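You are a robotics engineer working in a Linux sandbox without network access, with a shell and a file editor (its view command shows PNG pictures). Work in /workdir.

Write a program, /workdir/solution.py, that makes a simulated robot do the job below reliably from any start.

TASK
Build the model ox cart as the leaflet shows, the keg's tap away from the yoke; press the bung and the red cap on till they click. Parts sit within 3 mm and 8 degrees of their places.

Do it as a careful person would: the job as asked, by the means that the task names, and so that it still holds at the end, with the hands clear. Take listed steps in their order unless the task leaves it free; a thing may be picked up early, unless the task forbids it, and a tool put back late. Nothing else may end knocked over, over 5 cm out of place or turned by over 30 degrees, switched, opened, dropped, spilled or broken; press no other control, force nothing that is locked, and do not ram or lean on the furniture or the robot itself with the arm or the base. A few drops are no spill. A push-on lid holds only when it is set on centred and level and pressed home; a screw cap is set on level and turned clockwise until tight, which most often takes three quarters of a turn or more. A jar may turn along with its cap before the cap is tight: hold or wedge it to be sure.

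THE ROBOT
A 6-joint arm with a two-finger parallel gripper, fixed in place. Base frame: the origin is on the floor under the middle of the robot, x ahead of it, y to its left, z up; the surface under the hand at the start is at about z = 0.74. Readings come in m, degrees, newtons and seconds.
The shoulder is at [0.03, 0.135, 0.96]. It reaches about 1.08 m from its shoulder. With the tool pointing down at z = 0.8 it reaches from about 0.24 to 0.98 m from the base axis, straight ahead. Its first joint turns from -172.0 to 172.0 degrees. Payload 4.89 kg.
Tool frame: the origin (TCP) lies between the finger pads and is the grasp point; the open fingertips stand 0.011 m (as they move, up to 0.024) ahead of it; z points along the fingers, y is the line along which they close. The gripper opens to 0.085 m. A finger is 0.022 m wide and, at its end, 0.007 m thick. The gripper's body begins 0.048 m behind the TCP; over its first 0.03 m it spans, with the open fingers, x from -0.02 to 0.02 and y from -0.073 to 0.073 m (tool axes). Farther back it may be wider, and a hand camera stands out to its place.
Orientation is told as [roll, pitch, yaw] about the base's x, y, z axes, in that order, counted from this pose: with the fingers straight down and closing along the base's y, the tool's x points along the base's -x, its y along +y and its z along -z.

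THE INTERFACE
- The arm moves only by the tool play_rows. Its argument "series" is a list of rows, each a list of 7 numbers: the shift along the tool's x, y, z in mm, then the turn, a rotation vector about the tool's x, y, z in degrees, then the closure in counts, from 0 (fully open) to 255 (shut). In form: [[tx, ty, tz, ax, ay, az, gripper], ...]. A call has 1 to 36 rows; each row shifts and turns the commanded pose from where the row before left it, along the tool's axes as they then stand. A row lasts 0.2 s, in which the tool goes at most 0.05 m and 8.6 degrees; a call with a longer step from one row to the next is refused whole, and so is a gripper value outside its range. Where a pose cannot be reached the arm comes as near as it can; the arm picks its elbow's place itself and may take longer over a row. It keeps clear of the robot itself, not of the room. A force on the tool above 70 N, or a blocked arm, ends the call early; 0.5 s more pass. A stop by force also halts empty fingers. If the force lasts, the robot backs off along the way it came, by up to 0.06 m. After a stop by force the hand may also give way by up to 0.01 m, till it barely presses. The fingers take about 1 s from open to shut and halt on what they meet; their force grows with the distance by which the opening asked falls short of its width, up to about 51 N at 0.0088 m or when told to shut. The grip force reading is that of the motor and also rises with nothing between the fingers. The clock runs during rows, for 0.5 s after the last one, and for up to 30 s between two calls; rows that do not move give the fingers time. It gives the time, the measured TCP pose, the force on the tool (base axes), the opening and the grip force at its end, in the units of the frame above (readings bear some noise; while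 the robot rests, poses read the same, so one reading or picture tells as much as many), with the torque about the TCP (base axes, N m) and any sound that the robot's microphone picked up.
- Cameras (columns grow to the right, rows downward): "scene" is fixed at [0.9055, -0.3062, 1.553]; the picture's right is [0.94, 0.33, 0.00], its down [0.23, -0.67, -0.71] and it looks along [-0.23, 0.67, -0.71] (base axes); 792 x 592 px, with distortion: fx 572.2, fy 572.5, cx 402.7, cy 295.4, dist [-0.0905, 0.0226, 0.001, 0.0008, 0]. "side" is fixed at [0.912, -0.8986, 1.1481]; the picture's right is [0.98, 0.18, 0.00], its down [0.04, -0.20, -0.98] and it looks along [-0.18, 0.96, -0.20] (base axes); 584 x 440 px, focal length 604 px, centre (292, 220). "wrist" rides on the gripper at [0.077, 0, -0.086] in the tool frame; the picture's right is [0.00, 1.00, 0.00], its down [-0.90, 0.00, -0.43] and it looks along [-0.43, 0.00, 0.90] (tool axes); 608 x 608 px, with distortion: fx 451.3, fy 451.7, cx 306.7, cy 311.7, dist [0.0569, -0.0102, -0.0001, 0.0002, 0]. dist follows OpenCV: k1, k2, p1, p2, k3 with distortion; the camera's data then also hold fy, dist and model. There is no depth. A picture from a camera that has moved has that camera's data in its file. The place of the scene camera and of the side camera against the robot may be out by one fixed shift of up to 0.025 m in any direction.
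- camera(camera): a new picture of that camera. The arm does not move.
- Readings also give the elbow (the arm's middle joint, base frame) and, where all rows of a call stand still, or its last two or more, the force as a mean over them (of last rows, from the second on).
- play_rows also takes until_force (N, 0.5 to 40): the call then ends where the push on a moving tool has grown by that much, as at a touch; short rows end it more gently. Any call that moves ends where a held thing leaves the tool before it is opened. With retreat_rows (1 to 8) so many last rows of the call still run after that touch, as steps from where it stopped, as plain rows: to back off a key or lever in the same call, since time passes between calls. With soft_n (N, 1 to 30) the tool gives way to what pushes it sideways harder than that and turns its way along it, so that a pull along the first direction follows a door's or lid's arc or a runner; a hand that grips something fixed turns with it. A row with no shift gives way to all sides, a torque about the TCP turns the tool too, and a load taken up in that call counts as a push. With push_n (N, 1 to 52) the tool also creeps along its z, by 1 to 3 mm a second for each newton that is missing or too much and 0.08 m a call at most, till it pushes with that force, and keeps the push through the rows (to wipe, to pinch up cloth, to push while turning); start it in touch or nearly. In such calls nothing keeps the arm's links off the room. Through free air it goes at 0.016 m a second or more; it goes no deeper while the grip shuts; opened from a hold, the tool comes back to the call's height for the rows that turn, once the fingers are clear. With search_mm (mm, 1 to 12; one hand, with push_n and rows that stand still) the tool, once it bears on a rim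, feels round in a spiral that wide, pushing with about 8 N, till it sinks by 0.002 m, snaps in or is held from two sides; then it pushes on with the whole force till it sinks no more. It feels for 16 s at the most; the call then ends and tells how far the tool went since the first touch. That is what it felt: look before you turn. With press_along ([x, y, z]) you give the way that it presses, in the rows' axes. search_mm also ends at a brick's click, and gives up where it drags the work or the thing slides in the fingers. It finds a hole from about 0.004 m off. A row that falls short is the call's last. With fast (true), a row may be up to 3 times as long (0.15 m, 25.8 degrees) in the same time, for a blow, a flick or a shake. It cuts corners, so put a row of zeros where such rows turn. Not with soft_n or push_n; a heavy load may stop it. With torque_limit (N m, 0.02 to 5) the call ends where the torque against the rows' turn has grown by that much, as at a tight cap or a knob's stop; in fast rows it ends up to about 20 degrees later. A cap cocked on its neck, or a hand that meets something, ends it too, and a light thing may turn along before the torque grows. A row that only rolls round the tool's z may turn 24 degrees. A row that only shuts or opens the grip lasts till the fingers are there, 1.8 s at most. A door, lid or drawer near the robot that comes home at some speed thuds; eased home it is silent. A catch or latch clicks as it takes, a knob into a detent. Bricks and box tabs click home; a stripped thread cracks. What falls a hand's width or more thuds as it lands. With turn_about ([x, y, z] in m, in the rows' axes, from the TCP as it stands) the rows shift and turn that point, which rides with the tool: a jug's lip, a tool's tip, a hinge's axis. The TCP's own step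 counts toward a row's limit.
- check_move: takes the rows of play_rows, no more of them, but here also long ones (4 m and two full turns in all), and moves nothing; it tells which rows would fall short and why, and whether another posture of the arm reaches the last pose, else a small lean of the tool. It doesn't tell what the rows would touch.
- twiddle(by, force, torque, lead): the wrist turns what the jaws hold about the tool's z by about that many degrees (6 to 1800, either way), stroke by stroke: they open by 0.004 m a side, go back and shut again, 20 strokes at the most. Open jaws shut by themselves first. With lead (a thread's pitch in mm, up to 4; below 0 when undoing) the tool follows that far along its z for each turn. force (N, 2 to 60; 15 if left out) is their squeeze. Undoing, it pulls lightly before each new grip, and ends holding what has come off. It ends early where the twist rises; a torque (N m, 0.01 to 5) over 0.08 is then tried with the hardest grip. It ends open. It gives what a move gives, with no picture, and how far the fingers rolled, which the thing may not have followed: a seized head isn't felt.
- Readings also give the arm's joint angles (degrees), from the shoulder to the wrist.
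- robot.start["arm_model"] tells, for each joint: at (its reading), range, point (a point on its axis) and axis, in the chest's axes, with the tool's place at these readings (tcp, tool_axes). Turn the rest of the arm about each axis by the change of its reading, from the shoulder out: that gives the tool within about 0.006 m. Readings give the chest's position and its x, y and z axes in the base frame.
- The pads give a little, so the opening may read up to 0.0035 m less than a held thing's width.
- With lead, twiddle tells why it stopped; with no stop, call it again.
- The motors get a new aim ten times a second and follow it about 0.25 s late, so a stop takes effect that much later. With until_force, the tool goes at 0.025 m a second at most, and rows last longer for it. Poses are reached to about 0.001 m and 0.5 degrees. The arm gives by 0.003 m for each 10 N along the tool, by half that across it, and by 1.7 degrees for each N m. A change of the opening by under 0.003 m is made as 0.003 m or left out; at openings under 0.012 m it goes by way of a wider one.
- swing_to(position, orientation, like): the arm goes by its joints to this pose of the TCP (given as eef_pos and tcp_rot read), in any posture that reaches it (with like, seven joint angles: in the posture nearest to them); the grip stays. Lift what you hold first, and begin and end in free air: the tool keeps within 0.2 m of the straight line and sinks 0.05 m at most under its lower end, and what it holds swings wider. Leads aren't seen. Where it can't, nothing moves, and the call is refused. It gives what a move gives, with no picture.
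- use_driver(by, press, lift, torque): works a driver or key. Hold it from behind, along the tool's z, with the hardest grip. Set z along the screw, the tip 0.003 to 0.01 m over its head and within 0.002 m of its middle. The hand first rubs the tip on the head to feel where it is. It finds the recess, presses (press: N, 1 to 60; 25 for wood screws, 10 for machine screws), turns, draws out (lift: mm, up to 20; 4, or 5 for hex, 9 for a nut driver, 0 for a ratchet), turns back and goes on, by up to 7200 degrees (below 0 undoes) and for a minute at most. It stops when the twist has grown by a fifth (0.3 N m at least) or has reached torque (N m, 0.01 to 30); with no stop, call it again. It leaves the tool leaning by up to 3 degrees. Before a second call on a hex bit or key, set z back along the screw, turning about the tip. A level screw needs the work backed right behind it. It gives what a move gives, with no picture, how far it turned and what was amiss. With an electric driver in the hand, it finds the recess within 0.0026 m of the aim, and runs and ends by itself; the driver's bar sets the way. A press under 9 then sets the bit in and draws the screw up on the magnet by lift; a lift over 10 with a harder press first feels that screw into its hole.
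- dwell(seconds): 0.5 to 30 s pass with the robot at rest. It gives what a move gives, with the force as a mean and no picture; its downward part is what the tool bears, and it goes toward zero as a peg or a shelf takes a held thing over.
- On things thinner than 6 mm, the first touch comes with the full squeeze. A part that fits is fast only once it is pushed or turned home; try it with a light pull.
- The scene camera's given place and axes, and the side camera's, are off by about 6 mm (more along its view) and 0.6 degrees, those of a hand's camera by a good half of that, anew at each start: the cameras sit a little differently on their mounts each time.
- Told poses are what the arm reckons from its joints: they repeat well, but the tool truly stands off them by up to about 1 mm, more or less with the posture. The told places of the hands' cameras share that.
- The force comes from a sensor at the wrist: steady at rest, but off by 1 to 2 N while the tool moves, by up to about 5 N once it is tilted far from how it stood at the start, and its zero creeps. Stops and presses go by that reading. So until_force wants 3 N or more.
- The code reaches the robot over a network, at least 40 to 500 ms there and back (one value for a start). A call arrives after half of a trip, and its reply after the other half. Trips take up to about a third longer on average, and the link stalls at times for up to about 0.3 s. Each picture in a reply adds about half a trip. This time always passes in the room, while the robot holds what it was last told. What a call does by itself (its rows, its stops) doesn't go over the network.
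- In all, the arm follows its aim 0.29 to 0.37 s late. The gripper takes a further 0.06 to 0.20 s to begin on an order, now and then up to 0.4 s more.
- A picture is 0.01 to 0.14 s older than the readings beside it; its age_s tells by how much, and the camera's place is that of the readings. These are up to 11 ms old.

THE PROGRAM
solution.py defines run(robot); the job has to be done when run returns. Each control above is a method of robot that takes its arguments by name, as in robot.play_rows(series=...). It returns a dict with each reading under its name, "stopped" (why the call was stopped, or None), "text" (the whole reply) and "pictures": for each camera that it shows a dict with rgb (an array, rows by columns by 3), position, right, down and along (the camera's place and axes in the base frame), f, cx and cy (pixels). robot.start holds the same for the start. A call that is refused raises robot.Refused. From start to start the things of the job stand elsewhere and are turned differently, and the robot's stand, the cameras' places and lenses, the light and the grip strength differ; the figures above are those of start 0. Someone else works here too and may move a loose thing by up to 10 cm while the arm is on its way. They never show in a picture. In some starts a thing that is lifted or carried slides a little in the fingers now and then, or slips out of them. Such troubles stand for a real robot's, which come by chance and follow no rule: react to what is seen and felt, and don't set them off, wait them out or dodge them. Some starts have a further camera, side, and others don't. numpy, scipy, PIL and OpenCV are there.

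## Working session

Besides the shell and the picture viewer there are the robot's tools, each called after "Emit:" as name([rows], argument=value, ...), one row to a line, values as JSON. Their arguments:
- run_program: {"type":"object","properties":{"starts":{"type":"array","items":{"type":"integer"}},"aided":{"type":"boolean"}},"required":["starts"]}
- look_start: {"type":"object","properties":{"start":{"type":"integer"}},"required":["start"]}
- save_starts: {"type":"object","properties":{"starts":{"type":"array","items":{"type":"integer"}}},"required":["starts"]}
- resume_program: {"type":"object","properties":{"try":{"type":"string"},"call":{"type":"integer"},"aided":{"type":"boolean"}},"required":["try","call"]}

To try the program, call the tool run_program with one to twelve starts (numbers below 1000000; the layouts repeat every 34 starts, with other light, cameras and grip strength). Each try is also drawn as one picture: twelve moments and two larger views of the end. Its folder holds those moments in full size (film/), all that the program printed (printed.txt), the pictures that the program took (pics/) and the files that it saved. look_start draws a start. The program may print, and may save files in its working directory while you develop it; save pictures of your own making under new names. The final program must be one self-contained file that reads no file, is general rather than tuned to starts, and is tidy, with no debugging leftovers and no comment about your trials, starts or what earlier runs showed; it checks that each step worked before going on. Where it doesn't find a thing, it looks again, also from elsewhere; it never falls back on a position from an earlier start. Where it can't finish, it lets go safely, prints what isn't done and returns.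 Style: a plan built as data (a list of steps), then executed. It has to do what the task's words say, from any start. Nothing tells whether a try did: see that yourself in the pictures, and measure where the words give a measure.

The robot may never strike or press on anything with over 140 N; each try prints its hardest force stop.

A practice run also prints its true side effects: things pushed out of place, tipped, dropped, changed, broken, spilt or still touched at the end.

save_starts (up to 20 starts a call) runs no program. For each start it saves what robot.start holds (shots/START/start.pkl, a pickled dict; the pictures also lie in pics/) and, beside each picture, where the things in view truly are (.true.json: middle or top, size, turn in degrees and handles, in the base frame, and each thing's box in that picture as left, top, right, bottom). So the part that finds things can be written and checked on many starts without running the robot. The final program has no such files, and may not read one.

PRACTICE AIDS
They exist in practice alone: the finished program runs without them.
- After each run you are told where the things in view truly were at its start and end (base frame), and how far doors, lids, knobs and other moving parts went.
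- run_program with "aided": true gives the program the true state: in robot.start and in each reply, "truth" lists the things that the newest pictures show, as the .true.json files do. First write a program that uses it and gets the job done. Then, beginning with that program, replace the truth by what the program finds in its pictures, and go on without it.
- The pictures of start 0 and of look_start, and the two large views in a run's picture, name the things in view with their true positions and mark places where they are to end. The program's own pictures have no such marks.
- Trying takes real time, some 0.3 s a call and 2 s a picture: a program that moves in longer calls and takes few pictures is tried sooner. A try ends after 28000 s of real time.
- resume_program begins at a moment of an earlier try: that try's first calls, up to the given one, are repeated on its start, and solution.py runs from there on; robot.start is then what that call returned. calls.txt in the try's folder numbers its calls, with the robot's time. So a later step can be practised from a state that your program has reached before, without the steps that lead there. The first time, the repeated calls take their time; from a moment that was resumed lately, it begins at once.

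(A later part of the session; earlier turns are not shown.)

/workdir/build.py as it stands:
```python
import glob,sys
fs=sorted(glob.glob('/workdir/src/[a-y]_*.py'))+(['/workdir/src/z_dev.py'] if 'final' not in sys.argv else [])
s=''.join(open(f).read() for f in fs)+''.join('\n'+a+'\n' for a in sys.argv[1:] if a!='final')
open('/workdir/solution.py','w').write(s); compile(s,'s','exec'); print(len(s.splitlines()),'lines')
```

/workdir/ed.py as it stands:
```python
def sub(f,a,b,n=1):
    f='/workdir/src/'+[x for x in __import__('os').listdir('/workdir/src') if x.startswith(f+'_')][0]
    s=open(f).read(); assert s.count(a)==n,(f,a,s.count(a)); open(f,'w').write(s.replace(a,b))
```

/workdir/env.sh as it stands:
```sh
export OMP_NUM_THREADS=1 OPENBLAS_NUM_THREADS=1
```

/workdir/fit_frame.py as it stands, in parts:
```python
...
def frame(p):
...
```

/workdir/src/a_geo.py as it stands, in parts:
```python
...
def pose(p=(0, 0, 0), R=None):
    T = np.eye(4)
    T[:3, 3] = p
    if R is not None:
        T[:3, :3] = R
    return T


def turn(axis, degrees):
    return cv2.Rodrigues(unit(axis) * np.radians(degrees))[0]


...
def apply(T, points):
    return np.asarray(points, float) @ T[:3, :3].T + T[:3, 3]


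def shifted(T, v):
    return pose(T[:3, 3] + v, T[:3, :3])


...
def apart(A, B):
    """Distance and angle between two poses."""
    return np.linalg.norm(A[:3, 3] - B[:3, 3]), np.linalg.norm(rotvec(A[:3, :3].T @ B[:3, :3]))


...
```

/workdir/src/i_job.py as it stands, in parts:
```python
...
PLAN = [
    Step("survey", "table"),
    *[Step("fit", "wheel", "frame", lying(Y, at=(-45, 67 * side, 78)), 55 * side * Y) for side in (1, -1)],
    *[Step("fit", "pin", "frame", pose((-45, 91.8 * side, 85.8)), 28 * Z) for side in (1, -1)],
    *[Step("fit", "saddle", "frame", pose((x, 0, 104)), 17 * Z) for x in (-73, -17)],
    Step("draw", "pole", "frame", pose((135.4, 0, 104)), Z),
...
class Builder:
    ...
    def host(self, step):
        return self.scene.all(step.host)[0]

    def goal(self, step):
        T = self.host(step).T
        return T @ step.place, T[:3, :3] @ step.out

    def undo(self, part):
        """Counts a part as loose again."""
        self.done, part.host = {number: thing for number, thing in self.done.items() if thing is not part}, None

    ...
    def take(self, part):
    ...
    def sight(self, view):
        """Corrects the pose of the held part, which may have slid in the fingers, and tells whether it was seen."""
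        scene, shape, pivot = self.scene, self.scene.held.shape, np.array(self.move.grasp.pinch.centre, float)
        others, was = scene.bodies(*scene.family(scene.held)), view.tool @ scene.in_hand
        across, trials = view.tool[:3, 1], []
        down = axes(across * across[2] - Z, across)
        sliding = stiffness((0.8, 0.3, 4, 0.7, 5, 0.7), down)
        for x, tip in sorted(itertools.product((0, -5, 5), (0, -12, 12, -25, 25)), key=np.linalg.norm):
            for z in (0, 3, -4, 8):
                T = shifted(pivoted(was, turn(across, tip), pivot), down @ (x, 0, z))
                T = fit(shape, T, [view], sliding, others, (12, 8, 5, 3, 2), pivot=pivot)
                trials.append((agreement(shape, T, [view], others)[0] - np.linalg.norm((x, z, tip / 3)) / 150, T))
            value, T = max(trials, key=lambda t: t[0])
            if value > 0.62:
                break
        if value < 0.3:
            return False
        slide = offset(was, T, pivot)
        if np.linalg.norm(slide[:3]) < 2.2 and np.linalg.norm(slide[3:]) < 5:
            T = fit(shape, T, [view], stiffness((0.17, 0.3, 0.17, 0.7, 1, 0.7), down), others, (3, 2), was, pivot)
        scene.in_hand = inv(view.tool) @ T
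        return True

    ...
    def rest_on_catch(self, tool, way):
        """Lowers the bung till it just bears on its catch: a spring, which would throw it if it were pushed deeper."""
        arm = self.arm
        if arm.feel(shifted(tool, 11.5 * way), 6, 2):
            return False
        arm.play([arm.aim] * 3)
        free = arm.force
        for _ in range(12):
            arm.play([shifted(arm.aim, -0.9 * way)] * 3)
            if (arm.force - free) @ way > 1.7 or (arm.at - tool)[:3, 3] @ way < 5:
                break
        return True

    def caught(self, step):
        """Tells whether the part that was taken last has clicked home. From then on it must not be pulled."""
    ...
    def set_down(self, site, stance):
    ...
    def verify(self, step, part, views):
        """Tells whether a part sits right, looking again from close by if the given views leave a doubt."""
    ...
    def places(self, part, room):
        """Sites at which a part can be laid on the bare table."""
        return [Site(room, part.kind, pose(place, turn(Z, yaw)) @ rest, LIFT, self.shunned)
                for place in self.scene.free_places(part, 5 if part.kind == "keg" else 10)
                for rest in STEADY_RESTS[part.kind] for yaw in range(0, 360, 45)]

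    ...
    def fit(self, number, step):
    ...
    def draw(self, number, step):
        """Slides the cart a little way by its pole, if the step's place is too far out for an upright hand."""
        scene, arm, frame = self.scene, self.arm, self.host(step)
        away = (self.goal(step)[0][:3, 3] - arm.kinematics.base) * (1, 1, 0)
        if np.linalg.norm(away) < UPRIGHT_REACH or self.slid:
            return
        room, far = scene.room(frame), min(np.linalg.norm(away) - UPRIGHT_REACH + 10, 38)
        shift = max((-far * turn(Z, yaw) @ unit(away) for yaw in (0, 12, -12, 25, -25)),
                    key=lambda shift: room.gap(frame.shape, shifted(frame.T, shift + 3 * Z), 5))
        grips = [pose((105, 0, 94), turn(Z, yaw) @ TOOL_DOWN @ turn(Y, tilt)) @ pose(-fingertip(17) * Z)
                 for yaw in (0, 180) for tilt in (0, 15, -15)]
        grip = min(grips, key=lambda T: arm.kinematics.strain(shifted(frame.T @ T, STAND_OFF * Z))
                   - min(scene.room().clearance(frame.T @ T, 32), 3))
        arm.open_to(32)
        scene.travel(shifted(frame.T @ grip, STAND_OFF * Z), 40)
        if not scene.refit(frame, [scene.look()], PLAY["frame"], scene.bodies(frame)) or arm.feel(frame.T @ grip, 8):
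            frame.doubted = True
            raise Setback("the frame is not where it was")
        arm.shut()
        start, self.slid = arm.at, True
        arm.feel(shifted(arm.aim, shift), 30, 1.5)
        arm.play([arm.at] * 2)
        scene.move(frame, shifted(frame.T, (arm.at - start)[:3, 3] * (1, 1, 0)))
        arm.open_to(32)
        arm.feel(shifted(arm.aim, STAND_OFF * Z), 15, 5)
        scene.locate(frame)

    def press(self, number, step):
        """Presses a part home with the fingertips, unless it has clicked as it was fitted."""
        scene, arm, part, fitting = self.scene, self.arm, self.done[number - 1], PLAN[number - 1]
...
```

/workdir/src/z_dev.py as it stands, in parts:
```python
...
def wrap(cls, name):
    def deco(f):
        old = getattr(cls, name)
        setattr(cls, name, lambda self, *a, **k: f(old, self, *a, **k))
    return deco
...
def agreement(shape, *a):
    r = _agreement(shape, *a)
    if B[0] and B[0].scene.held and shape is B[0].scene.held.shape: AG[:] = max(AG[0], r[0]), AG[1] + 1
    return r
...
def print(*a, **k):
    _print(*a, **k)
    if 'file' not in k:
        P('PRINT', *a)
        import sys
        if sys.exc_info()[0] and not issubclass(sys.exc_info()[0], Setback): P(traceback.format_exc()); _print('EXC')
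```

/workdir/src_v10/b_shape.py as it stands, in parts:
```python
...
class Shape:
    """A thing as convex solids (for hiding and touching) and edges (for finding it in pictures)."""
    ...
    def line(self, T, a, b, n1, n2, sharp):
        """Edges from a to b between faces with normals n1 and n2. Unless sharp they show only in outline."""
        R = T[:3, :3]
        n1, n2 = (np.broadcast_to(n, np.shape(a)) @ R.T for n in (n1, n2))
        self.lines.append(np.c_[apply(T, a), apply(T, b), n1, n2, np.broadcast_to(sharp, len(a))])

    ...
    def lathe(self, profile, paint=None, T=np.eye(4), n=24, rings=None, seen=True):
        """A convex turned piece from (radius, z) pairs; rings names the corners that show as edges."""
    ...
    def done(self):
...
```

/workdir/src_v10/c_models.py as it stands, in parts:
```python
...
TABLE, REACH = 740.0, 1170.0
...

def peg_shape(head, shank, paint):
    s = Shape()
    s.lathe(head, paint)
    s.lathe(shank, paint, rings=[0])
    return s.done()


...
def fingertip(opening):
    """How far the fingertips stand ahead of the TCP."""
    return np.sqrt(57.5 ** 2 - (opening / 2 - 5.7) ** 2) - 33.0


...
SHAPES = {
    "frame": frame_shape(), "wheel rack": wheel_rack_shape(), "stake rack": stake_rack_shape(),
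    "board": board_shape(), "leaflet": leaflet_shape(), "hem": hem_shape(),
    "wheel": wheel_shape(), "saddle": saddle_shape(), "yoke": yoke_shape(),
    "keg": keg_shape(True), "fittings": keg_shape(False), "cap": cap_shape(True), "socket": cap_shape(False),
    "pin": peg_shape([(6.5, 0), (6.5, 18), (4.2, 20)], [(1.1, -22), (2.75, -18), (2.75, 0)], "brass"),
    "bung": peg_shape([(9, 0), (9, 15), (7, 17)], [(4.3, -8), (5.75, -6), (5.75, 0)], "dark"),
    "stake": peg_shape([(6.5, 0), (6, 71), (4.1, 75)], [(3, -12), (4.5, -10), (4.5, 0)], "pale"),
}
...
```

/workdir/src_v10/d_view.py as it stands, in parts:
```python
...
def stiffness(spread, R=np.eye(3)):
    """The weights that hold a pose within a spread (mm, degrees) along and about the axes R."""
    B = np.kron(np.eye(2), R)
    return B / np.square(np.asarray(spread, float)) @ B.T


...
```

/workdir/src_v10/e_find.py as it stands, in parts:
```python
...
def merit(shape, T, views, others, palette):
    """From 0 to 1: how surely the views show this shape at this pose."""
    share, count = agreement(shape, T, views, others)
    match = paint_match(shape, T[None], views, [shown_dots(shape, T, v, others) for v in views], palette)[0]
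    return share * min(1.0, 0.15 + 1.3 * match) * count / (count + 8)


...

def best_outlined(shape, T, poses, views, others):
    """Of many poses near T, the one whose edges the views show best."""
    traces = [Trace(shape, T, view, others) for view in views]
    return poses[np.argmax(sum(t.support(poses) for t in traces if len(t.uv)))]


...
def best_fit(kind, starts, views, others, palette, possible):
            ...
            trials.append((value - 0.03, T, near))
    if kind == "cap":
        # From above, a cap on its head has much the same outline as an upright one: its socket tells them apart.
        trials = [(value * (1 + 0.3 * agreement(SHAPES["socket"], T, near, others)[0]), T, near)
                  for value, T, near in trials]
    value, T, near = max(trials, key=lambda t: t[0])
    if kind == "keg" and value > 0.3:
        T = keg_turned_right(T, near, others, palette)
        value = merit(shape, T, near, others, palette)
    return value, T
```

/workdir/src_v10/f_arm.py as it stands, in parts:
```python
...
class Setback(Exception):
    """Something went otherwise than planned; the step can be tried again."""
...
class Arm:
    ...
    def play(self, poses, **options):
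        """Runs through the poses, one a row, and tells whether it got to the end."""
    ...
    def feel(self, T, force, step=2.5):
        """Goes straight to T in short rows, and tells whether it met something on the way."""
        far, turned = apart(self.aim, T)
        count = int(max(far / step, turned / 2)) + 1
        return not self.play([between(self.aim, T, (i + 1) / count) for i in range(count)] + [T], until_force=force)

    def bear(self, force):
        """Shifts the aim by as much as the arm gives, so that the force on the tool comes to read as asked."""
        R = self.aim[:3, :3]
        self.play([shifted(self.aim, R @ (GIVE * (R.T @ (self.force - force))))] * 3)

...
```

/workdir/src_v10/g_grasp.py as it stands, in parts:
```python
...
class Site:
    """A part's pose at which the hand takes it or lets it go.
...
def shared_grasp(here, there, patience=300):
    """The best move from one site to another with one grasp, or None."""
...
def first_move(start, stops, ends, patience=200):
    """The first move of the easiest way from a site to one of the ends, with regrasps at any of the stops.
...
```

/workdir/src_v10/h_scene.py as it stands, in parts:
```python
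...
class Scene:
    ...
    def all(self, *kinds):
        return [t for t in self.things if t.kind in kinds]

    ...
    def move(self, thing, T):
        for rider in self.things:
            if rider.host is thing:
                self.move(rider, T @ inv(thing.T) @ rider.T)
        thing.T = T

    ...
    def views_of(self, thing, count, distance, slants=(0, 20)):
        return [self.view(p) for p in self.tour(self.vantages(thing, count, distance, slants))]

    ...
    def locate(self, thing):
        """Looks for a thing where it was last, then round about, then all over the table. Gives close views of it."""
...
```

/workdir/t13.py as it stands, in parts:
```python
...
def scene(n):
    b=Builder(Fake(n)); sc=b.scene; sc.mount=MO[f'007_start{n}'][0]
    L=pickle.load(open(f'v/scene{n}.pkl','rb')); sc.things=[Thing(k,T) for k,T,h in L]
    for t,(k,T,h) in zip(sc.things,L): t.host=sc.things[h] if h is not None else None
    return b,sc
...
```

```bash
cd /workdir && . ./env.sh && python - <<'EOF'
from ed import sub
sub('c','''def peg_shape(head, shank, paint):
    s = Shape()
    s.lathe(head, paint)
    s.lathe(shank, paint, rings=[0])
    return s.done()
''','''def peg_shape(head, shank, paint, whole=True):
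    s = Shape()
    s.lathe(head, paint, seen=whole)
    s.lathe(shank, paint, rings=[0])
    return s.done()


def bung_shape(whole):
    return peg_shape([(9, 0), (9, 15), (7, 17)], [(4.3, -8), (5.75, -6), (5.75, 0)], "dark", whole)
''')
sub('c','''    "pin": peg_shape([(6.5, 0), (6.5, 18), (4.2, 20)], [(1.1, -22), (2.75, -18), (2.75, 0)], "brass"),
    "bung": peg_shape([(9, 0), (9, 15), (7, 17)], [(4.3, -8), (5.75, -6), (5.75, 0)], "dark"),
''','''    "bung": bung_shape(True), "shank": bung_shape(False),
    "pin": peg_shape([(6.5, 0), (6.5, 18), (4.2, 20)], [(1.1, -22), (2.75, -18), (2.75, 0)], "brass"),
''')
sub('e','''def best_outlined(''','''def bung_turned_right(T, views, others):
    """The bung's head looks alike from both ends: its shank, where that shows, tells which way round it is."""
    def shown(U):
        share, count = agreement(SHAPES["shank"], U, views, others)
        return count * (share - 0.55)

    flipped = T @ pose(17 * Z, turn(X, 180))
    flipped = fit(SHAPES["bung"], flipped, views, stiffness((2, 2, 2, 5, 5, 5)), others, (4, 3, 2))
    return flipped if shown(flipped) > max(shown(T), 0) + 4 else T


def best_outlined(''')
sub('e','''        value = merit(shape, T, near, others, palette)
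    return value, T''','''        value = merit(shape, T, near, others, palette)
    if kind == "bung" and value > 0.3:
        T = bung_turned_right(T, near, others)
    return value, T''')
sub('i','''        value, T = max(trials, key=lambda t: t[0])
        if value > 0.35:
            self.scene.move(part, T)
''','''        value, T = max(trials, key=lambda t: t[0])
        if part.kind == "bung":
            T = bung_turned_right(T, views, others)
        if value > 0.35:
            self.scene.move(part, T)
''')
sub('i','''            if (arm.force - free) @ way > 1.7 or (arm.at - tool)[:3, 3] @ way < 5:
                break
        return True
''','''            if (arm.force - free) @ way > 1.7 or (arm.at - tool)[:3, 3] @ way < 5:
                break
        arm.bear(free + 0.7 * way)
        return True
''')
sub('i','''        arm.play([arm.at] * 2)
        arm.feel(shifted(arm.at, 8 * Z), 40, 1)
        arm.line(shifted(arm.at, 30 * Z))
        pressed = arm.clicked or self.verify(fitting, part, scene.views_of(part, 3, 190)) and apart(part.T, home)[0] < 2
        if not pressed:
            self.host(fitting).doubted = True
            raise Setback(f"the {part.kind} did not click")
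''','''        proud = arm.at[2, 3] - fingertip(0) - apply(home, part.shape.hi * Z)[2]
        arm.play([arm.at] * 2)
        arm.feel(shifted(arm.at, 8 * Z), 40, 1)
        arm.line(shifted(arm.at, 30 * Z))
        if not arm.clicked:
            seen = self.verify(fitting, part, scene.views_of(part, 3, 190))
            if not (seen and abs(proud) < 1.5 and apart(part.T, home)[0] < 2):
                self.host(fitting).doubted = part.doubted = True
                self.undo(part)
                raise Setback(f"the {part.kind} did not click")
''')
EOF
grep -h -B3 -A3 "heard.*snap" runs/034_*/log.txt | head -60 | cut -c1-200; grep -c "did not click" runs/03[0-6]*/printed.txt | grep -v ":0"
```

```text
[301 p75 892s]   bear [ 0.2  0.3 12.9] [-0.4  -0.1  -1.1   0.04 -0.14 -0.1 ] [0.7 0.4 9.2]
[302 p75 895s]   bear [ 0.2  0.3 19.9] [ 0.6   0.1  -1.8   0.09 -0.05  0.1 ] [ 0.1  0.  16.3]
[303 p75 897s]   bear [ 0.2  0.3 26.9] [ 0.    0.4  -0.9   0.12 -0.19  0.  ] [-0.1 -0.4 23.5]
[304 p75 899s]   TEXT None ['heard: snap'] [-1.0, -0.9, 25.2]
[304 p75 899s]   bear [ 0.2  0.3 33.9] [ 0.2 -0.4 -4.1  0.   0.   0. ] [-1.  -0.9 25.2]
[306 p75 904s]   feel 40 False before [-0.3  0.   0.5] after [-0.4  0.1 -0.6  0.   0.  -0.5] [-0.2  0.2  0.3]
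[317 p79 927s]   refit frame True 0.73 [ 0.05  0.31  0.02 -0.04 -0.02 -0.02]
--
[447 p104 1214s]   sight 0.99 4 [ 0.18 -0.11  0.    0.24  0.57  0.  ]
[447 p104 1214s]   refit frame True 0.86 [ 0.07 -0.54 -0.09 -0.13 -0.07  0.04]
[450 p104 1222s]   feel 9 True before [-0.12  0.1  -0.13] after [ 0.06 -0.06  4.31  0.4   0.01 -0.34] [0.5 0.4 1.8]
[451 p104 1226s]   TEXT None ['heard: snap'] [-2.1, -0.6, 12.0]
[451 p104 1226s]   bear [ 0.41  0.42 12.6 ] [-0.3   0.2  -1.2  -0.16  0.12 -0.  ] [-2.1 -0.6 12. ]
[454 p104 1234s]   feel 15 False before [0. 0. 0.] after [ 0.07 -0.14 -0.1   0.    0.    0.  ] [0.7 0.2 0.3]
[464 p108 1251s]   refit frame True 0.61 [-0.06  0.31  0.77  0.2  -0.01 -0.06]
--
[292 p71 882s]   bear [-0.2 -0.1 26.5] [-0.1   0.5  -0.6   0.   -0.14 -0.1 ] [-1.7 -0.8 25.1]
[293 p71 885s]   bear [-0.2 -0.1 33.5] [ 0.3  -0.3  -1.3   0.07  0.07  0.1 ] [-2.  -0.4 29.8]
[294 p71 888s]   bear [-0.2 -0.1 40.5] [-0.2   0.2  -0.9   0.14 -0.28 -0.  ] [-2.1 -0.5 37.6]
[295 p71 890s]   TEXT None ['heard: snap'] [0.0, -0.6, 38.9]
[295 p71 890s]   bear [-0.2 -0.1 47.5] [-0.1  -0.3  -4.1   0.   -0.14 -0.1 ] [ 0.  -0.6 38.9]
[297 p71 897s]   feel 40 False before [-0.1 -0.5  0.6] after [ 0.   -0.4   0.3  -0.07 -0.07 -0.  ] [-0.7  0.1 -0.4]
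[308 p75 920s]   refit frame True 0.7 [-0.35  0.05  0.11 -0.03  0.06 -0.06]
--
[437 p100 1199s]   sight 0.97 4 [-0.06 -0.06 -0.16  0.13  0.5   0.01]
[437 p100 1199s]   refit frame True 0.88 [ 0.16  0.33  0.01 -0.03 -0.06  0.08]
[440 p100 1207s]   feel 9 True before [ 0.08 -0.39 -0.13] after [ 0.4   0.03  4.22  0.07 -0.02 -0.  ] [-1.3  0.   1.6]
[441 p100 1211s]   TEXT None ['heard: snap'] [-3.8, -0.9, 9.7]
[441 p100 1211s]   bear [-0.72  0.19 12.2 ] [-0.6   0.   -1.1   0.01  0.14  0.  ] [-3.8 -0.9  9.7]
[444 p100 1219s]   feel 15 False before [0.  0.1 0. ] after [-0.4  -0.1  -0.1   0.07 -0.07 -0.  ] [-0.6  0.1 -0.6]
[454 p104 1240s]   refit frame True 0.65 [ 0.3  -0.25  0.26  0.05  0.08 -0.04]
--
[270 p67 851s]   bear [-0.4 -1.  11.9] [ 0.1   0.6  -1.7   0.05 -0.09 -0.  ] [-0.9 -1.3  8.9]
[271 p67 854s]   bear [-0.4 -1.  18.9] [-0.1   0.   -0.7   0.1  -0.17  0.  ] [-0.8 -1.6 16.6]
[272 p67 857s]   bear [-0.4 -1.  25.9] [ 0.3   0.   -1.2   0.05 -0.09 -0.  ] [-1.3 -2.1 22.1]
[273 p67 860s]   TEXT None ['heard: snap'] [0.1, -0.5, 22.2]
[273 p67 860s]   bear [-0.4 -1.  32.9] [ 0.   -0.4  -5.    0.14 -0.04 -0.  ] [ 0.1 -0.5 22.2]
[275 p67 866s]   feel 40 False before [-0.2  0.2  0.5] after [ 0.   0.1 -0.8  0.   0.   0. ] [-0.3 -0.5 -0.2]
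[286 p71 890s]   refit frame True 0.8 [-0.22  0.02 -0.02  0.14  0.03 -0.02]
--
[413 p95 1182s]   held 18.0 [ 0.  -1.1 -0.3] [ 0.4  -0.   -1.04  0.   -0.19 -0.  ]
[416 p96 1192s]   sight 0.97 4 [ 0.06 -0.03 -0.28  0.24  1.62  0.01]
[416 p96 1192s]   refit frame True 0.83 [-0.26  0.1  -0.06  0.07  0.04  0.07]
[419 p96 1200s]   TEXT stopped in row 10: the force on the tool changed by as much as was asked; the commanded pose now lies on the row's line, as far along as the tool got ['heard: snap'] [-1.4, -2.8
[419 p96 1200s]   feel 9 True before [ 0.23 -0.12 -0.84] after [ 0.28  0.02  3.31 -0.19 -0.09  0.32] [-1.4 -2.8 -1.5]
[422 p96 1210s]   feel 15 False before [1.2 0.2 0.8] after [0.61 0.05 1.1  0.   0.   0.  ] [-0.1 -1.  -0.5]
[432 p100 1228s]   refit frame True 0.72 [ 0.1   0.11  0.32 -0.01  0.17 -0.04]
--
[300 p73 941s]   bear [ 0.1  0.8 12.7] [ 0.3  -0.1  -1.3   0.25 -0.37  0.  ] [-0.9  0.3  8.8]
[301 p73 944s]   bear [ 0.1  0.8 19.7] [-0.2  -0.1  -1.    0.12 -0.19 -0.  ] [-0.8 -0.1 16.8]
[302 p73 947s]   bear [ 0.1  0.8 26.7] [ 0.1  -0.2  -1.2   0.09 -0.05  0.1 ] [-0.7  1.1 22.8]
[303 p73 950s]   TEXT None ['heard: snap'] [0.2, -0.2, 24.1]
[303 p73 950s]   bear [ 0.1  0.8 33.7] [ 0.3   0.3  -4.7  -0.14 -0.04 -0.1 ] [ 0.2 -0.2 24.1]
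[305 p73 957s]   feel 40 False before [-0.3 -0.3  0.4] after [-0.3  0.2 -0.2  0.   0.   0. ] [-0.3  0.3 -0.5]
[317 p77 986s]   refit frame True 0.79 [ 0.14  0.25 -0.07  0.07 -0.03  0.03]
--
[446 p101 1275s]   held 17.5 [ 0.6  1.  -0.2] [-0.2  -0.   -0.25  0.   -0.07 -0.  ]
[449 p102 1285s]   sight 1.0 4 [-0.01 -0.07 -0.2   0.17  0.85  0.  ]
[449 p102 1285s]   refit frame True 0.85 [-0.24 -0.29 -0.11  0.09  0.07  0.19]
[452 p102 1294s]   TEXT stopped in row 10: the force on the tool changed by as much as was asked; the commanded pose now lies on the row's line, as far along as the tool got ['heard: snap'] [0.9, 1.4,
runs/036_start1011/printed.txt:4
```

```bash
cd /workdir && . ./env.sh && cat > chaos2.py <<'EOF'
del PLAN[11:]
FIRST = [True]
@wrap(Builder, 'fit')
def _(old, s, number, step):
    if step.kind == 'bung' and FIRST[0]:
        FIRST[0] = False
        sc = s.scene; part = sc.all('bung')[0]; keg = sc.all('keg')[0]; frame = sc.all('frame')[0]
        mode = int(frame.T[0, 3] / 7) % 3
        T = keg.T @ pose((0, 0, 28.5 + 17), turn(X, 180)) if mode else frame.T @ pose((40, 12, 104 + 17), turn(X, 180))
        for _ in range(5):
            if not part.host: sc.locate(part)
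            room = sc.room(part); here = Site(room, 'bung', shifted(part.T, max(0, TABLE - apply(part.T, part.shape.corners)[:, 2].min()) * Z)); there = Site(room, 'bung', T)
            s.move = shared_grasp(here, there) or first_move(here, s.places(part, room), [there])
            if not s.move: print('no chaos'); break
            s.take(part); s.set_down(s.move.site, s.move.put)
            if s.move.site is there:
                print('CHAOS mode', mode)
                if mode:
                    part.T = shifted(s.goal(step)[0], 4 * Z); part.host = keg; return part
                part.T = part.T @ pose(17 * Z, turn(X, 180)); part.doubted = True
                break
    return old(s, number, step)
EOF
python build.py "$(cat chaos2.py)"
```

```text
2500 lines
```

Emit:
run_program(starts=[45,47,36,38,40,50], aided=true)

```text
start 45: the program ran to its end; ended at 823 s after 320 calls; force stops 0; side effects: none; picture: runs/042_start45/film.png
truly, at the start (base frame, m): cart frame middle [0.477, 0.432, 0.803], turned -125.0 degrees; cart wheel middle [0.272, 0.581, 0.805], turned -33.0 degrees; linchpin middle [0.266, 0.478, 0.746], turned -7.0 degrees; cart wheel middle [0.313, 0.645, 0.805], turned -33.0 degrees; linchpin middle [0.296, 0.893, 0.746], turned 128.0 degrees; stake middle [0.372, 0.825, 0.799], turned -45.0 degrees; stake middle [0.408, 0.79, 0.799], turned -45.0 degrees; stake middle [0.443, 0.754, 0.799], turned -45.0 degrees; stake middle [0.337, 0.79, 0.799], turned -45.0 degrees; stake middle [0.372, 0.754, 0.799], turned -45.0 degrees; stake middle [0.408, 0.719, 0.799], turned -45.0 degrees; keg saddle middle [0.604, 0.61, 0.756], turned 96.0 degrees; keg saddle middle [0.655, 0.194, 0.756], turned -52.0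 degrees; little keg middle [0.908, 0.088, 0.768], turned 73.0 degrees; yoke middle [0.842, 0.214, 0.788], turned -46.0 degrees; bung middle [0.57, 0.223, 0.749], turned -20.0 degrees
truly, at the end (base frame, m): cart frame middle [0.478, 0.432, 0.803], turned -125.0 degrees; cart wheel middle [0.558, 0.43, 0.817], turned 54.0 degrees; linchpin middle [0.578, 0.416, 0.825], turned -126.0 degrees; cart wheel middle [0.449, 0.507, 0.817], turned -126.0 degrees; linchpin middle [0.43, 0.521, 0.825], turned 82.0 degrees; stake middle [0.372, 0.825, 0.799], turned -45.0 degrees; stake middle [0.408, 0.79, 0.799], turned -45.0 degrees; stake middle [0.443, 0.754, 0.799], turned -45.0 degrees; stake middle [0.337, 0.79, 0.799], turned -45.0 degrees; stake middle [0.372, 0.754, 0.799], turned -45.0 degrees; stake middle [0.408, 0.719, 0.799], turned -45.0 degrees; keg saddle middle [0.521, 0.492, 0.849], turned 55.0 degrees; keg saddle middle [0.488, 0.446, 0.849], turned 55.0 degrees; little keg middle [0.511, 0.479, 0.88], turned -125.0 degrees; yoke middle [0.842, 0.214, 0.788], turned -46.0 degrees; bung middle [0.505, 0.469, 0.913], turned -113.0 degrees
CHAOS mode 2
press bung: the bung is not where it was
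The ox cart is built.

start 47: the program ran to its end; ended at 827 s after 317 calls; force stops 0; side effects: none; picture: runs/042_start47/film.png
truly, at the start (base frame, m): cart frame middle [0.441, 0.428, 0.803], turned -48.0 degrees; cart wheel middle [0.158, 0.563, 0.805], turned -57.0 degrees; linchpin middle [0.588, 0.532, 0.746], turned 2.0 degrees; cart wheel middle [0.222, 0.604, 0.805], turned -57.0 degrees; linchpin middle [0.516, 0.658, 0.746], turned 118.0 degrees; stake middle [0.277, 0.82, 0.799], turned -19.0 degrees; stake middle [0.324, 0.804, 0.799], turned -19.0 degrees; stake middle [0.372, 0.788, 0.799], turned -19.0 degrees; stake middle [0.261, 0.772, 0.799], turned -19.0 degrees; stake middle [0.308, 0.756, 0.799], turned -19.0 degrees; stake middle [0.356, 0.74, 0.799], turned -19.0 degrees; keg saddle middle [0.613, 0.078, 0.758], turned -23.0 degrees; keg saddle middle [0.864, 0.094, 0.756], turned -157.0 degrees; little keg middle [0.634, 0.274, 0.787], turned -39.0 degrees; yoke middle [0.737, 0.125, 0.788], turned -40.0 degrees; bung middle [0.739, 0.34, 0.749], turned -143.0 degrees
truly, at the end (base frame, m): cart frame middle [0.441, 0.429, 0.803], turned -48.0 degrees; cart wheel middle [0.361, 0.417, 0.817], turned 132.0 degrees; linchpin middle [0.479, 0.524, 0.825], turned 7.0 degrees; cart wheel middle [0.461, 0.507, 0.817], turned 132.0 degrees; linchpin middle [0.343, 0.402, 0.825], turned 70.0 degrees; stake middle [0.277, 0.82, 0.799], turned -19.0 degrees; stake middle [0.324, 0.804, 0.799], turned -19.0 degrees; stake middle [0.372, 0.788, 0.799], turned -19.0 degrees; stake middle [0.261, 0.772, 0.799], turned -19.0 degrees; stake middle [0.308, 0.756, 0.799], turned -19.0 degrees; stake middle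 [0.356, 0.74, 0.799], turned -19.0 degrees; keg saddle middle [0.393, 0.483, 0.849], turned 132.0 degrees; keg saddle middle [0.43, 0.442, 0.849], turned -48.0 degrees; little keg middle [0.404, 0.472, 0.88], turned -48.0 degrees; yoke middle [0.736, 0.125, 0.788], turned -39.0 degrees; bung middle [0.412, 0.463, 0.913], turned 155.0 degrees
CHAOS mode 0
The ox cart is built.

start 36: the program ran to its end; ended at 789 s after 333 calls; force stops 0; side effects: none; picture: runs/042_start36/film.png
truly, at the start (base frame, m): cart frame middle [0.516, 0.515, 0.803], turned -46.0 degrees; cart wheel middle [0.197, 0.618, 0.805], turned -83.0 degrees; linchpin middle [0.445, 0.821, 0.746], turned -28.0 degrees; cart wheel middle [0.272, 0.628, 0.805], turned -83.0 degrees; linchpin middle [0.159, 0.722, 0.746], turned -2.0 degrees; stake middle [0.285, 0.853, 0.799], turned -44.0 degrees; stake middle [0.321, 0.818, 0.799], turned -44.0 degrees; stake middle [0.357, 0.784, 0.799], turned -44.0 degrees; stake middle [0.25, 0.817, 0.799], turned -44.0 degrees; stake middle [0.286, 0.782, 0.799], turned -44.0 degrees; stake middle [0.322, 0.748, 0.799], turned -44.0 degrees; keg saddle middle [0.758, 0.459, 0.756], turned -10.0 degrees; keg saddle middle [0.794, 0.337, 0.756], turned -123.0 degrees; little keg middle [0.56, 0.23, 0.781], turned -142.0 degrees; yoke middle [0.75, 0.103, 0.788], turned -63.0 degrees; bung middle [0.913, 0.215, 0.749], turned 86.0 degrees
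truly, at the end (base frame, m): cart frame middle [0.516, 0.515, 0.803], turned -46.0 degrees; cart wheel middle [0.436, 0.5, 0.817], turned 134.0 degrees; linchpin middle [0.549, 0.611, 0.825], turned -135.0 degrees; cart wheel middle [0.532, 0.594, 0.817], turned 134.0 degrees; linchpin middle [0.419, 0.484, 0.825], turned 144.0 degrees; stake middle [0.285, 0.853, 0.799], turned -44.0 degrees; stake middle [0.321, 0.818, 0.799], turned -44.0 degrees; stake middle [0.357, 0.784, 0.799], turned -44.0 degrees; stake middle [0.25, 0.817, 0.799], turned -44.0 degrees; stake middle [0.286, 0.782, 0.799], turned -44.0 degrees; stake middle [0.322, 0.748, 0.799], turned -44.0 degrees; keg saddle middle [0.464, 0.567, 0.849], turned -46.0 degrees; keg saddle middle [0.504, 0.527, 0.849], turned 134.0 degrees; little keg middle [0.476, 0.556, 0.88], turned -46.0 degrees; yoke middle [0.75, 0.103, 0.788], turned -63.0 degrees; bung middle [0.484, 0.548, 0.913], turned 135.0 degrees
CHAOS mode 1
press bung: the bung is not where it was
The ox cart is built.

start 38: the program ran to its end; ended at 849 s after 338 calls; force stops 0; side effects: none; picture: runs/042_start38/film.png
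truly, at the start (base frame, m): cart frame middle [0.545, 0.487, 0.803], turned -43.0 degrees; cart wheel middle [0.286, 0.588, 0.805], turned -53.0 degrees; linchpin middle [0.275, 0.488, 0.746], turned 160.0 degrees; cart wheel middle [0.347, 0.634, 0.805], turned -53.0 degrees; linchpin middle [0.488, 0.904, 0.746], turned -170.0 degrees; stake middle [0.314, 0.85, 0.799], turned -49.0 degrees; stake middle [0.347, 0.812, 0.799], turned -49.0 degrees; stake middle [0.38, 0.775, 0.799], turned -49.0 degrees; stake middle [0.277, 0.816, 0.799], turned -49.0 degrees; stake middle [0.31, 0.779, 0.799], turned -49.0 degrees; stake middle [0.343, 0.741, 0.799], turned -49.0 degrees; keg saddle middle [0.468, 0.282, 0.756], turned 166.0 degrees; keg saddle middle [0.657, 0.14, 0.756], turned 108.0 degrees; little keg middle [0.715, 0.248, 0.786], turned 153.0 degrees; yoke middle [0.861, 0.186, 0.788], turned -41.0 degrees; bung middle [0.903, 0.334, 0.749], turned -25.0 degrees
truly, at the end (base frame, m): cart frame middle [0.545, 0.487, 0.803], turned -43.0 degrees; cart wheel middle [0.466, 0.47, 0.817], turned 137.0 degrees; linchpin middle [0.575, 0.584, 0.825], turned -49.0 degrees; cart wheel middle [0.559, 0.567, 0.817], turned 136.0 degrees; linchpin middle [0.449, 0.452, 0.825], turned -178.0 degrees; stake middle [0.314, 0.85, 0.799], turned -49.0 degrees; stake middle [0.347, 0.812, 0.799], turned -49.0 degrees; stake middle [0.38, 0.775, 0.799], turned -49.0 degrees; stake middle [0.277, 0.816, 0.799], turned -49.0 degrees; stake middle [0.31, 0.779, 0.799], turned -49.0 degrees; stake middle [0.343, 0.741, 0.799], turned -49.0 degrees; keg saddle middle [0.533, 0.5, 0.849], turned -43.0 degrees; keg saddle middle [0.492, 0.538, 0.849], turned 137.0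 degrees; little keg middle [0.504, 0.527, 0.88], turned -43.0 degrees; yoke middle [0.861, 0.186, 0.788], turned -41.0 degrees; bung middle [0.513, 0.519, 0.913], turned -118.0 degrees
CHAOS mode 0
The ox cart is built.

start 40: the program ran to its end; ended at 924 s after 342 calls; force stops 0; side effects: none; picture: runs/042_start40/film.png
truly, at the start (base frame, m): cart frame middle [0.489, 0.481, 0.803], turned -138.0 degrees; cart wheel middle [0.242, 0.541, 0.805], turned -29.0 degrees; linchpin middle [0.173, 0.69, 0.746], turned -158.0 degrees; cart wheel middle [0.279, 0.607, 0.805], turned -29.0 degrees; linchpin middle [0.585, 0.668, 0.746], turned 91.0 degrees; stake middle [0.355, 0.88, 0.799], turned -47.0 degrees; stake middle [0.389, 0.844, 0.799], turned -47.0 degrees; stake middle [0.423, 0.807, 0.799], turned -47.0 degrees; stake middle [0.318, 0.846, 0.799], turned -47.0 degrees; stake middle [0.353, 0.81, 0.799], turned -47.0 degrees; stake middle [0.387, 0.773, 0.799], turned -47.0 degrees; keg saddle middle [0.534, 0.271, 0.756], turned -175.0 degrees; keg saddle middle [0.741, 0.511, 0.756], turned -163.0 degrees; little keg middle [0.748, 0.281, 0.786], turned -141.0 degrees; yoke middle [0.856, 0.177, 0.788], turned -58.0 degrees; bung middle [0.76, 0.132, 0.749], turned 20.0 degrees
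truly, at the end (base frame, m): cart frame middle [0.489, 0.481, 0.803], turned -138.0 degrees; cart wheel middle [0.568, 0.461, 0.817], turned -138.0 degrees; linchpin middle [0.584, 0.443, 0.825], turned -138.0 degrees; cart wheel middle [0.478, 0.561, 0.817], turned -138.0 degrees; linchpin middle [0.462, 0.578, 0.825], turned 73.0 degrees; stake middle [0.355, 0.88, 0.799], turned -47.0 degrees; stake middle [0.389, 0.844, 0.799], turned -47.0 degrees; stake middle [0.423, 0.807, 0.799], turned -47.0 degrees; stake middle [0.318, 0.846, 0.799], turned -47.0 degrees; stake middle [0.353, 0.81, 0.799], turned -47.0 degrees; stake middle [0.387, 0.773, 0.799], turned -47.0 degrees; keg saddle middle [0.503, 0.492, 0.849], turned 42.0 degrees; keg saddle middle [0.544, 0.529, 0.849], turned 42.0 degrees; little keg middle [0.533, 0.519, 0.88], turned -138.0 degrees; yoke middle [0.856, 0.177, 0.788], turned -58.0 degrees; bung middle [0.524, 0.511, 0.913], turned 117.0 degrees
CHAOS mode 1
press bung: the bung is not where it was
The ox cart is built.

start 50: the program ran to its end; ended at 1001 s after 365 calls; force stops 0; side effects: none; picture: runs/042_start50/film.png
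truly, at the start (base frame, m): cart frame middle [0.562, 0.384, 0.803], turned -36.0 degrees; cart wheel middle [0.291, 0.496, 0.805], turned -48.0 degrees; linchpin middle [0.257, 0.384, 0.746], turned -157.0 degrees; cart wheel middle [0.348, 0.547, 0.805], turned -48.0 degrees; linchpin middle [0.511, 0.628, 0.746], turned 43.0 degrees; stake middle [0.363, 0.752, 0.799], turned -58.0 degrees; stake middle [0.39, 0.709, 0.799], turned -58.0 degrees; stake middle [0.416, 0.667, 0.799], turned -58.0 degrees; stake middle [0.321, 0.725, 0.799], turned -58.0 degrees; stake middle [0.347, 0.683, 0.799], turned -58.0 degrees; stake middle [0.374, 0.641, 0.799], turned -58.0 degrees; keg saddle middle [0.853, -0.021, 0.747], turned 57.0 degrees; keg saddle middle [0.39, 0.312, 0.756], turned -98.0 degrees; little keg middle [0.797, 0.277, 0.786], turned -124.0 degrees; yoke middle [0.907, 0.098, 0.788], turned -34.0 degrees; bung middle [0.66, 0.097, 0.749], turned 19.0 degrees
truly, at the end (base frame, m): cart frame middle [0.562, 0.384, 0.803], turned -36.0 degrees; cart wheel middle [0.486, 0.356, 0.817], turned -36.0 degrees; linchpin middle [0.473, 0.337, 0.825], turned 174.0 degrees; cart wheel middle [0.566, 0.465, 0.817], turned -36.0 degrees; linchpin middle [0.581, 0.484, 0.825], turned -111.0 degrees; stake middle [0.363, 0.752, 0.799], turned -58.0 degrees; stake middle [0.39, 0.709, 0.799], turned -58.0 degrees; stake middle [0.416, 0.667, 0.799], turned -58.0 degrees; stake middle [0.321, 0.725, 0.799], turned -58.0 degrees; stake middle [0.347, 0.683, 0.799], turned -58.0 degrees; stake middle [0.374, 0.641, 0.799], turned -58.0 degrees; keg saddle middle [0.504, 0.428, 0.849], turned 144.0 degrees; keg saddle middle [0.549, 0.394, 0.849], turned 144.0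 degrees; little keg middle [0.516, 0.418, 0.88], turned -36.0 degrees; yoke middle [0.907, 0.098, 0.788], turned -34.0 degrees; bung middle [0.526, 0.411, 0.913], turned -115.0 degrees
CHAOS mode 2
press bung: the bung is not where it was
The ox cart is built.
```

```bash
cd /workdir && . ./env.sh && for r in 45 47; do sed -n '/CHAOS/,$p' runs/042_start$r/log.txt | grep -E "spot|sits|take|PRINT|snap|bear" | cut -c1-150 | head -24; echo; done; rm -rf src_v11; cp -r src src_v11; python build.py final && python lint.py && awk 'length>120' solution.py | wc -l; cp solution.py final_v2.py
```

```text
[229 p59 594s] PRINT CHAOS mode 2
[238 p62 607s]   sits bung False 0.86 [ 0.07  1.2  17.23] [176.71  28.95   0.  ]
[243 p64 614s]   spot bung 2 0.84 [ 0.01 -0.03  0.22 -0.05 -0.04 -1.34]
[243 p64 615s]   sits bung False 0.84 [-0.15  1.11 17.25] [177.72  22.63  -0.  ]
[243 p64 615s] PRINT press bung: the bung is not where it was
[252 p67 635s]   spot keg 3 0.84 [-0.45  0.33  0.27  1.02  1.29 -0.29]
[252 p67 635s]   sits keg True 0.84 [-0.02  0.16  0.58] [-1.   -0.03 -0.19]
[256 p69 644s]   spot bung 2 0.86 [-0.07 -0.06 -0.29 -0.11 -0.09 -0.36]
[256 p69 649s] take bung [503.61 468.76 920.32] cost 11.3 tilt 45 45 ((0, 0, 3), array([0., 1., 0.]), 18) open 29 29
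[277 p73 693s]   spot bung 2 0.87 [  -0.28    0.9     0.37 -127.64 -126.74    0.07]
[277 p73 694s] take bung [649.92 175.75 748.18] cost 8.7 tilt 60 29 ((0, 0, 11), array([0., 1., 0.]), 18) open 29 29
[298 p75 735s]   bear [0.3 1.2 0.1] [-0.1   0.    0.2   0.06  0.08 -0.  ] [0.5 1.3 0.3]
[301 p76 738s]   sits bung True 0.87 [0.12 0.01 8.41] [-0.32 -2.04 -0.  ]
[310 p79 750s]   sits bung True 0.92 [-0.25  0.17  8.71] [ 0.35 -0.72  0.  ]
[314 p79 757s]   bear [-0.4  0.1 12.8] [ 0.5  -0.2  -1.1   0.09 -0.05  0.  ] [-0.3  0.   9.2]
[315 p79 759s]   bear [-0.4  0.1 19.8] [-0.2   0.4  -1.    0.12 -0.19  0.  ] [-0.5 -0.1 16.8]
[316 p79 761s]   bear [-0.4  0.1 26.8] [ 0.3   0.1  -1.5   0.04 -0.14  0.  ] [-0.4 -0.2 21.6]
[317 p79 764s]   TEXT None ['heard: snap'] [-1.4, 0.6, 24.2]
[317 p79 764s]   bear [-0.4  0.1 33.8] [ 0.1   0.   -4.4   0.14  0.04  0.  ] [-1.4  0.6 24.2]
[320 p79 769s] PRINT The ox cart is built.

[248 p63 633s] PRINT CHAOS mode 0
[253 p65 653s]   spot bung 2 0.78 [  -0.35    0.99   17.08   -7.69 -179.46   -0.27]
[253 p65 659s] take bung [476.86 407.84 856.11] cost 11.5 tilt 45 45 ((0, 0, 3), array([0., 1., 0.]), 18) open 29 29
[273 p69 702s]   spot bung 2 0.88 [  -2.45   -2.42   -0.07  126.71 -127.46    0.04]
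[273 p69 702s] take bung [621.89  -2.09 748.32] cost 8.8 tilt 60 30 ((0, 0, 11), array([0., 1., 0.]), 18) open 29 29
[293 p71 741s]   bear [-1.4  0.4  1.9] [ 0.  -0.1  0.1  0.   0.   0. ] [-1.5  0.3  1.8]
[296 p72 745s]   sits bung True 0.85 [0.08 0.02 8.23] [-0.09 -2.19 -0.  ]
[305 p75 757s]   sits bung True 0.9 [0.01 0.22 8.66] [-0.03 -0.34 -0.  ]
[309 p75 764s]   bear [-0.5 -0.3 12.6] [ 0.4   0.4  -0.9   0.07 -0.21 -0.  ] [-0.7 -0.3  8.6]
[310 p75 767s]   bear [-0.5 -0.3 19.6] [-0.5   0.3  -1.    0.14 -0.14  0.  ] [-0.7 -0.8 17.8]
[311 p75 769s]   bear [-0.5 -0.3 26.6] [ 0.2   0.3  -0.8  -0.   -0.14 -0.  ] [-1.1 -1.4 25.3]
[312 p75 771s]   bear [-0.5 -0.3 33.6] [ 0.4  -0.3  -1.5   0.14 -0.    0.  ] [-1.9 -1.1 30. ]
[313 p75 774s]   bear [-0.5 -0.3 40.6] [ 0.2  -0.2  -0.7   0.14 -0.14 -0.  ] [-1.6 -1.2 37.8]
[314 p75 776s]   TEXT None ['heard: snap'] [-1.9, -0.2, 39.5]
[314 p75 776s]   bear [-0.5 -0.3 47.6] [-0.6   0.   -4.2   0.07 -0.07 -0.  ] [-1.9 -0.2 39.5]
[317 p75 783s] PRINT The ox cart is built.

2378 lines
unused globals ['run']
unused defs ['run', 'draw', 'press', 'check']
unused attrs set()
unused local survey {'step', 'number'}
unused local fit {'number'}
unused local draw {'number'}
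unused local press {'step'}
unused local check {'step', 'number'}
0
```

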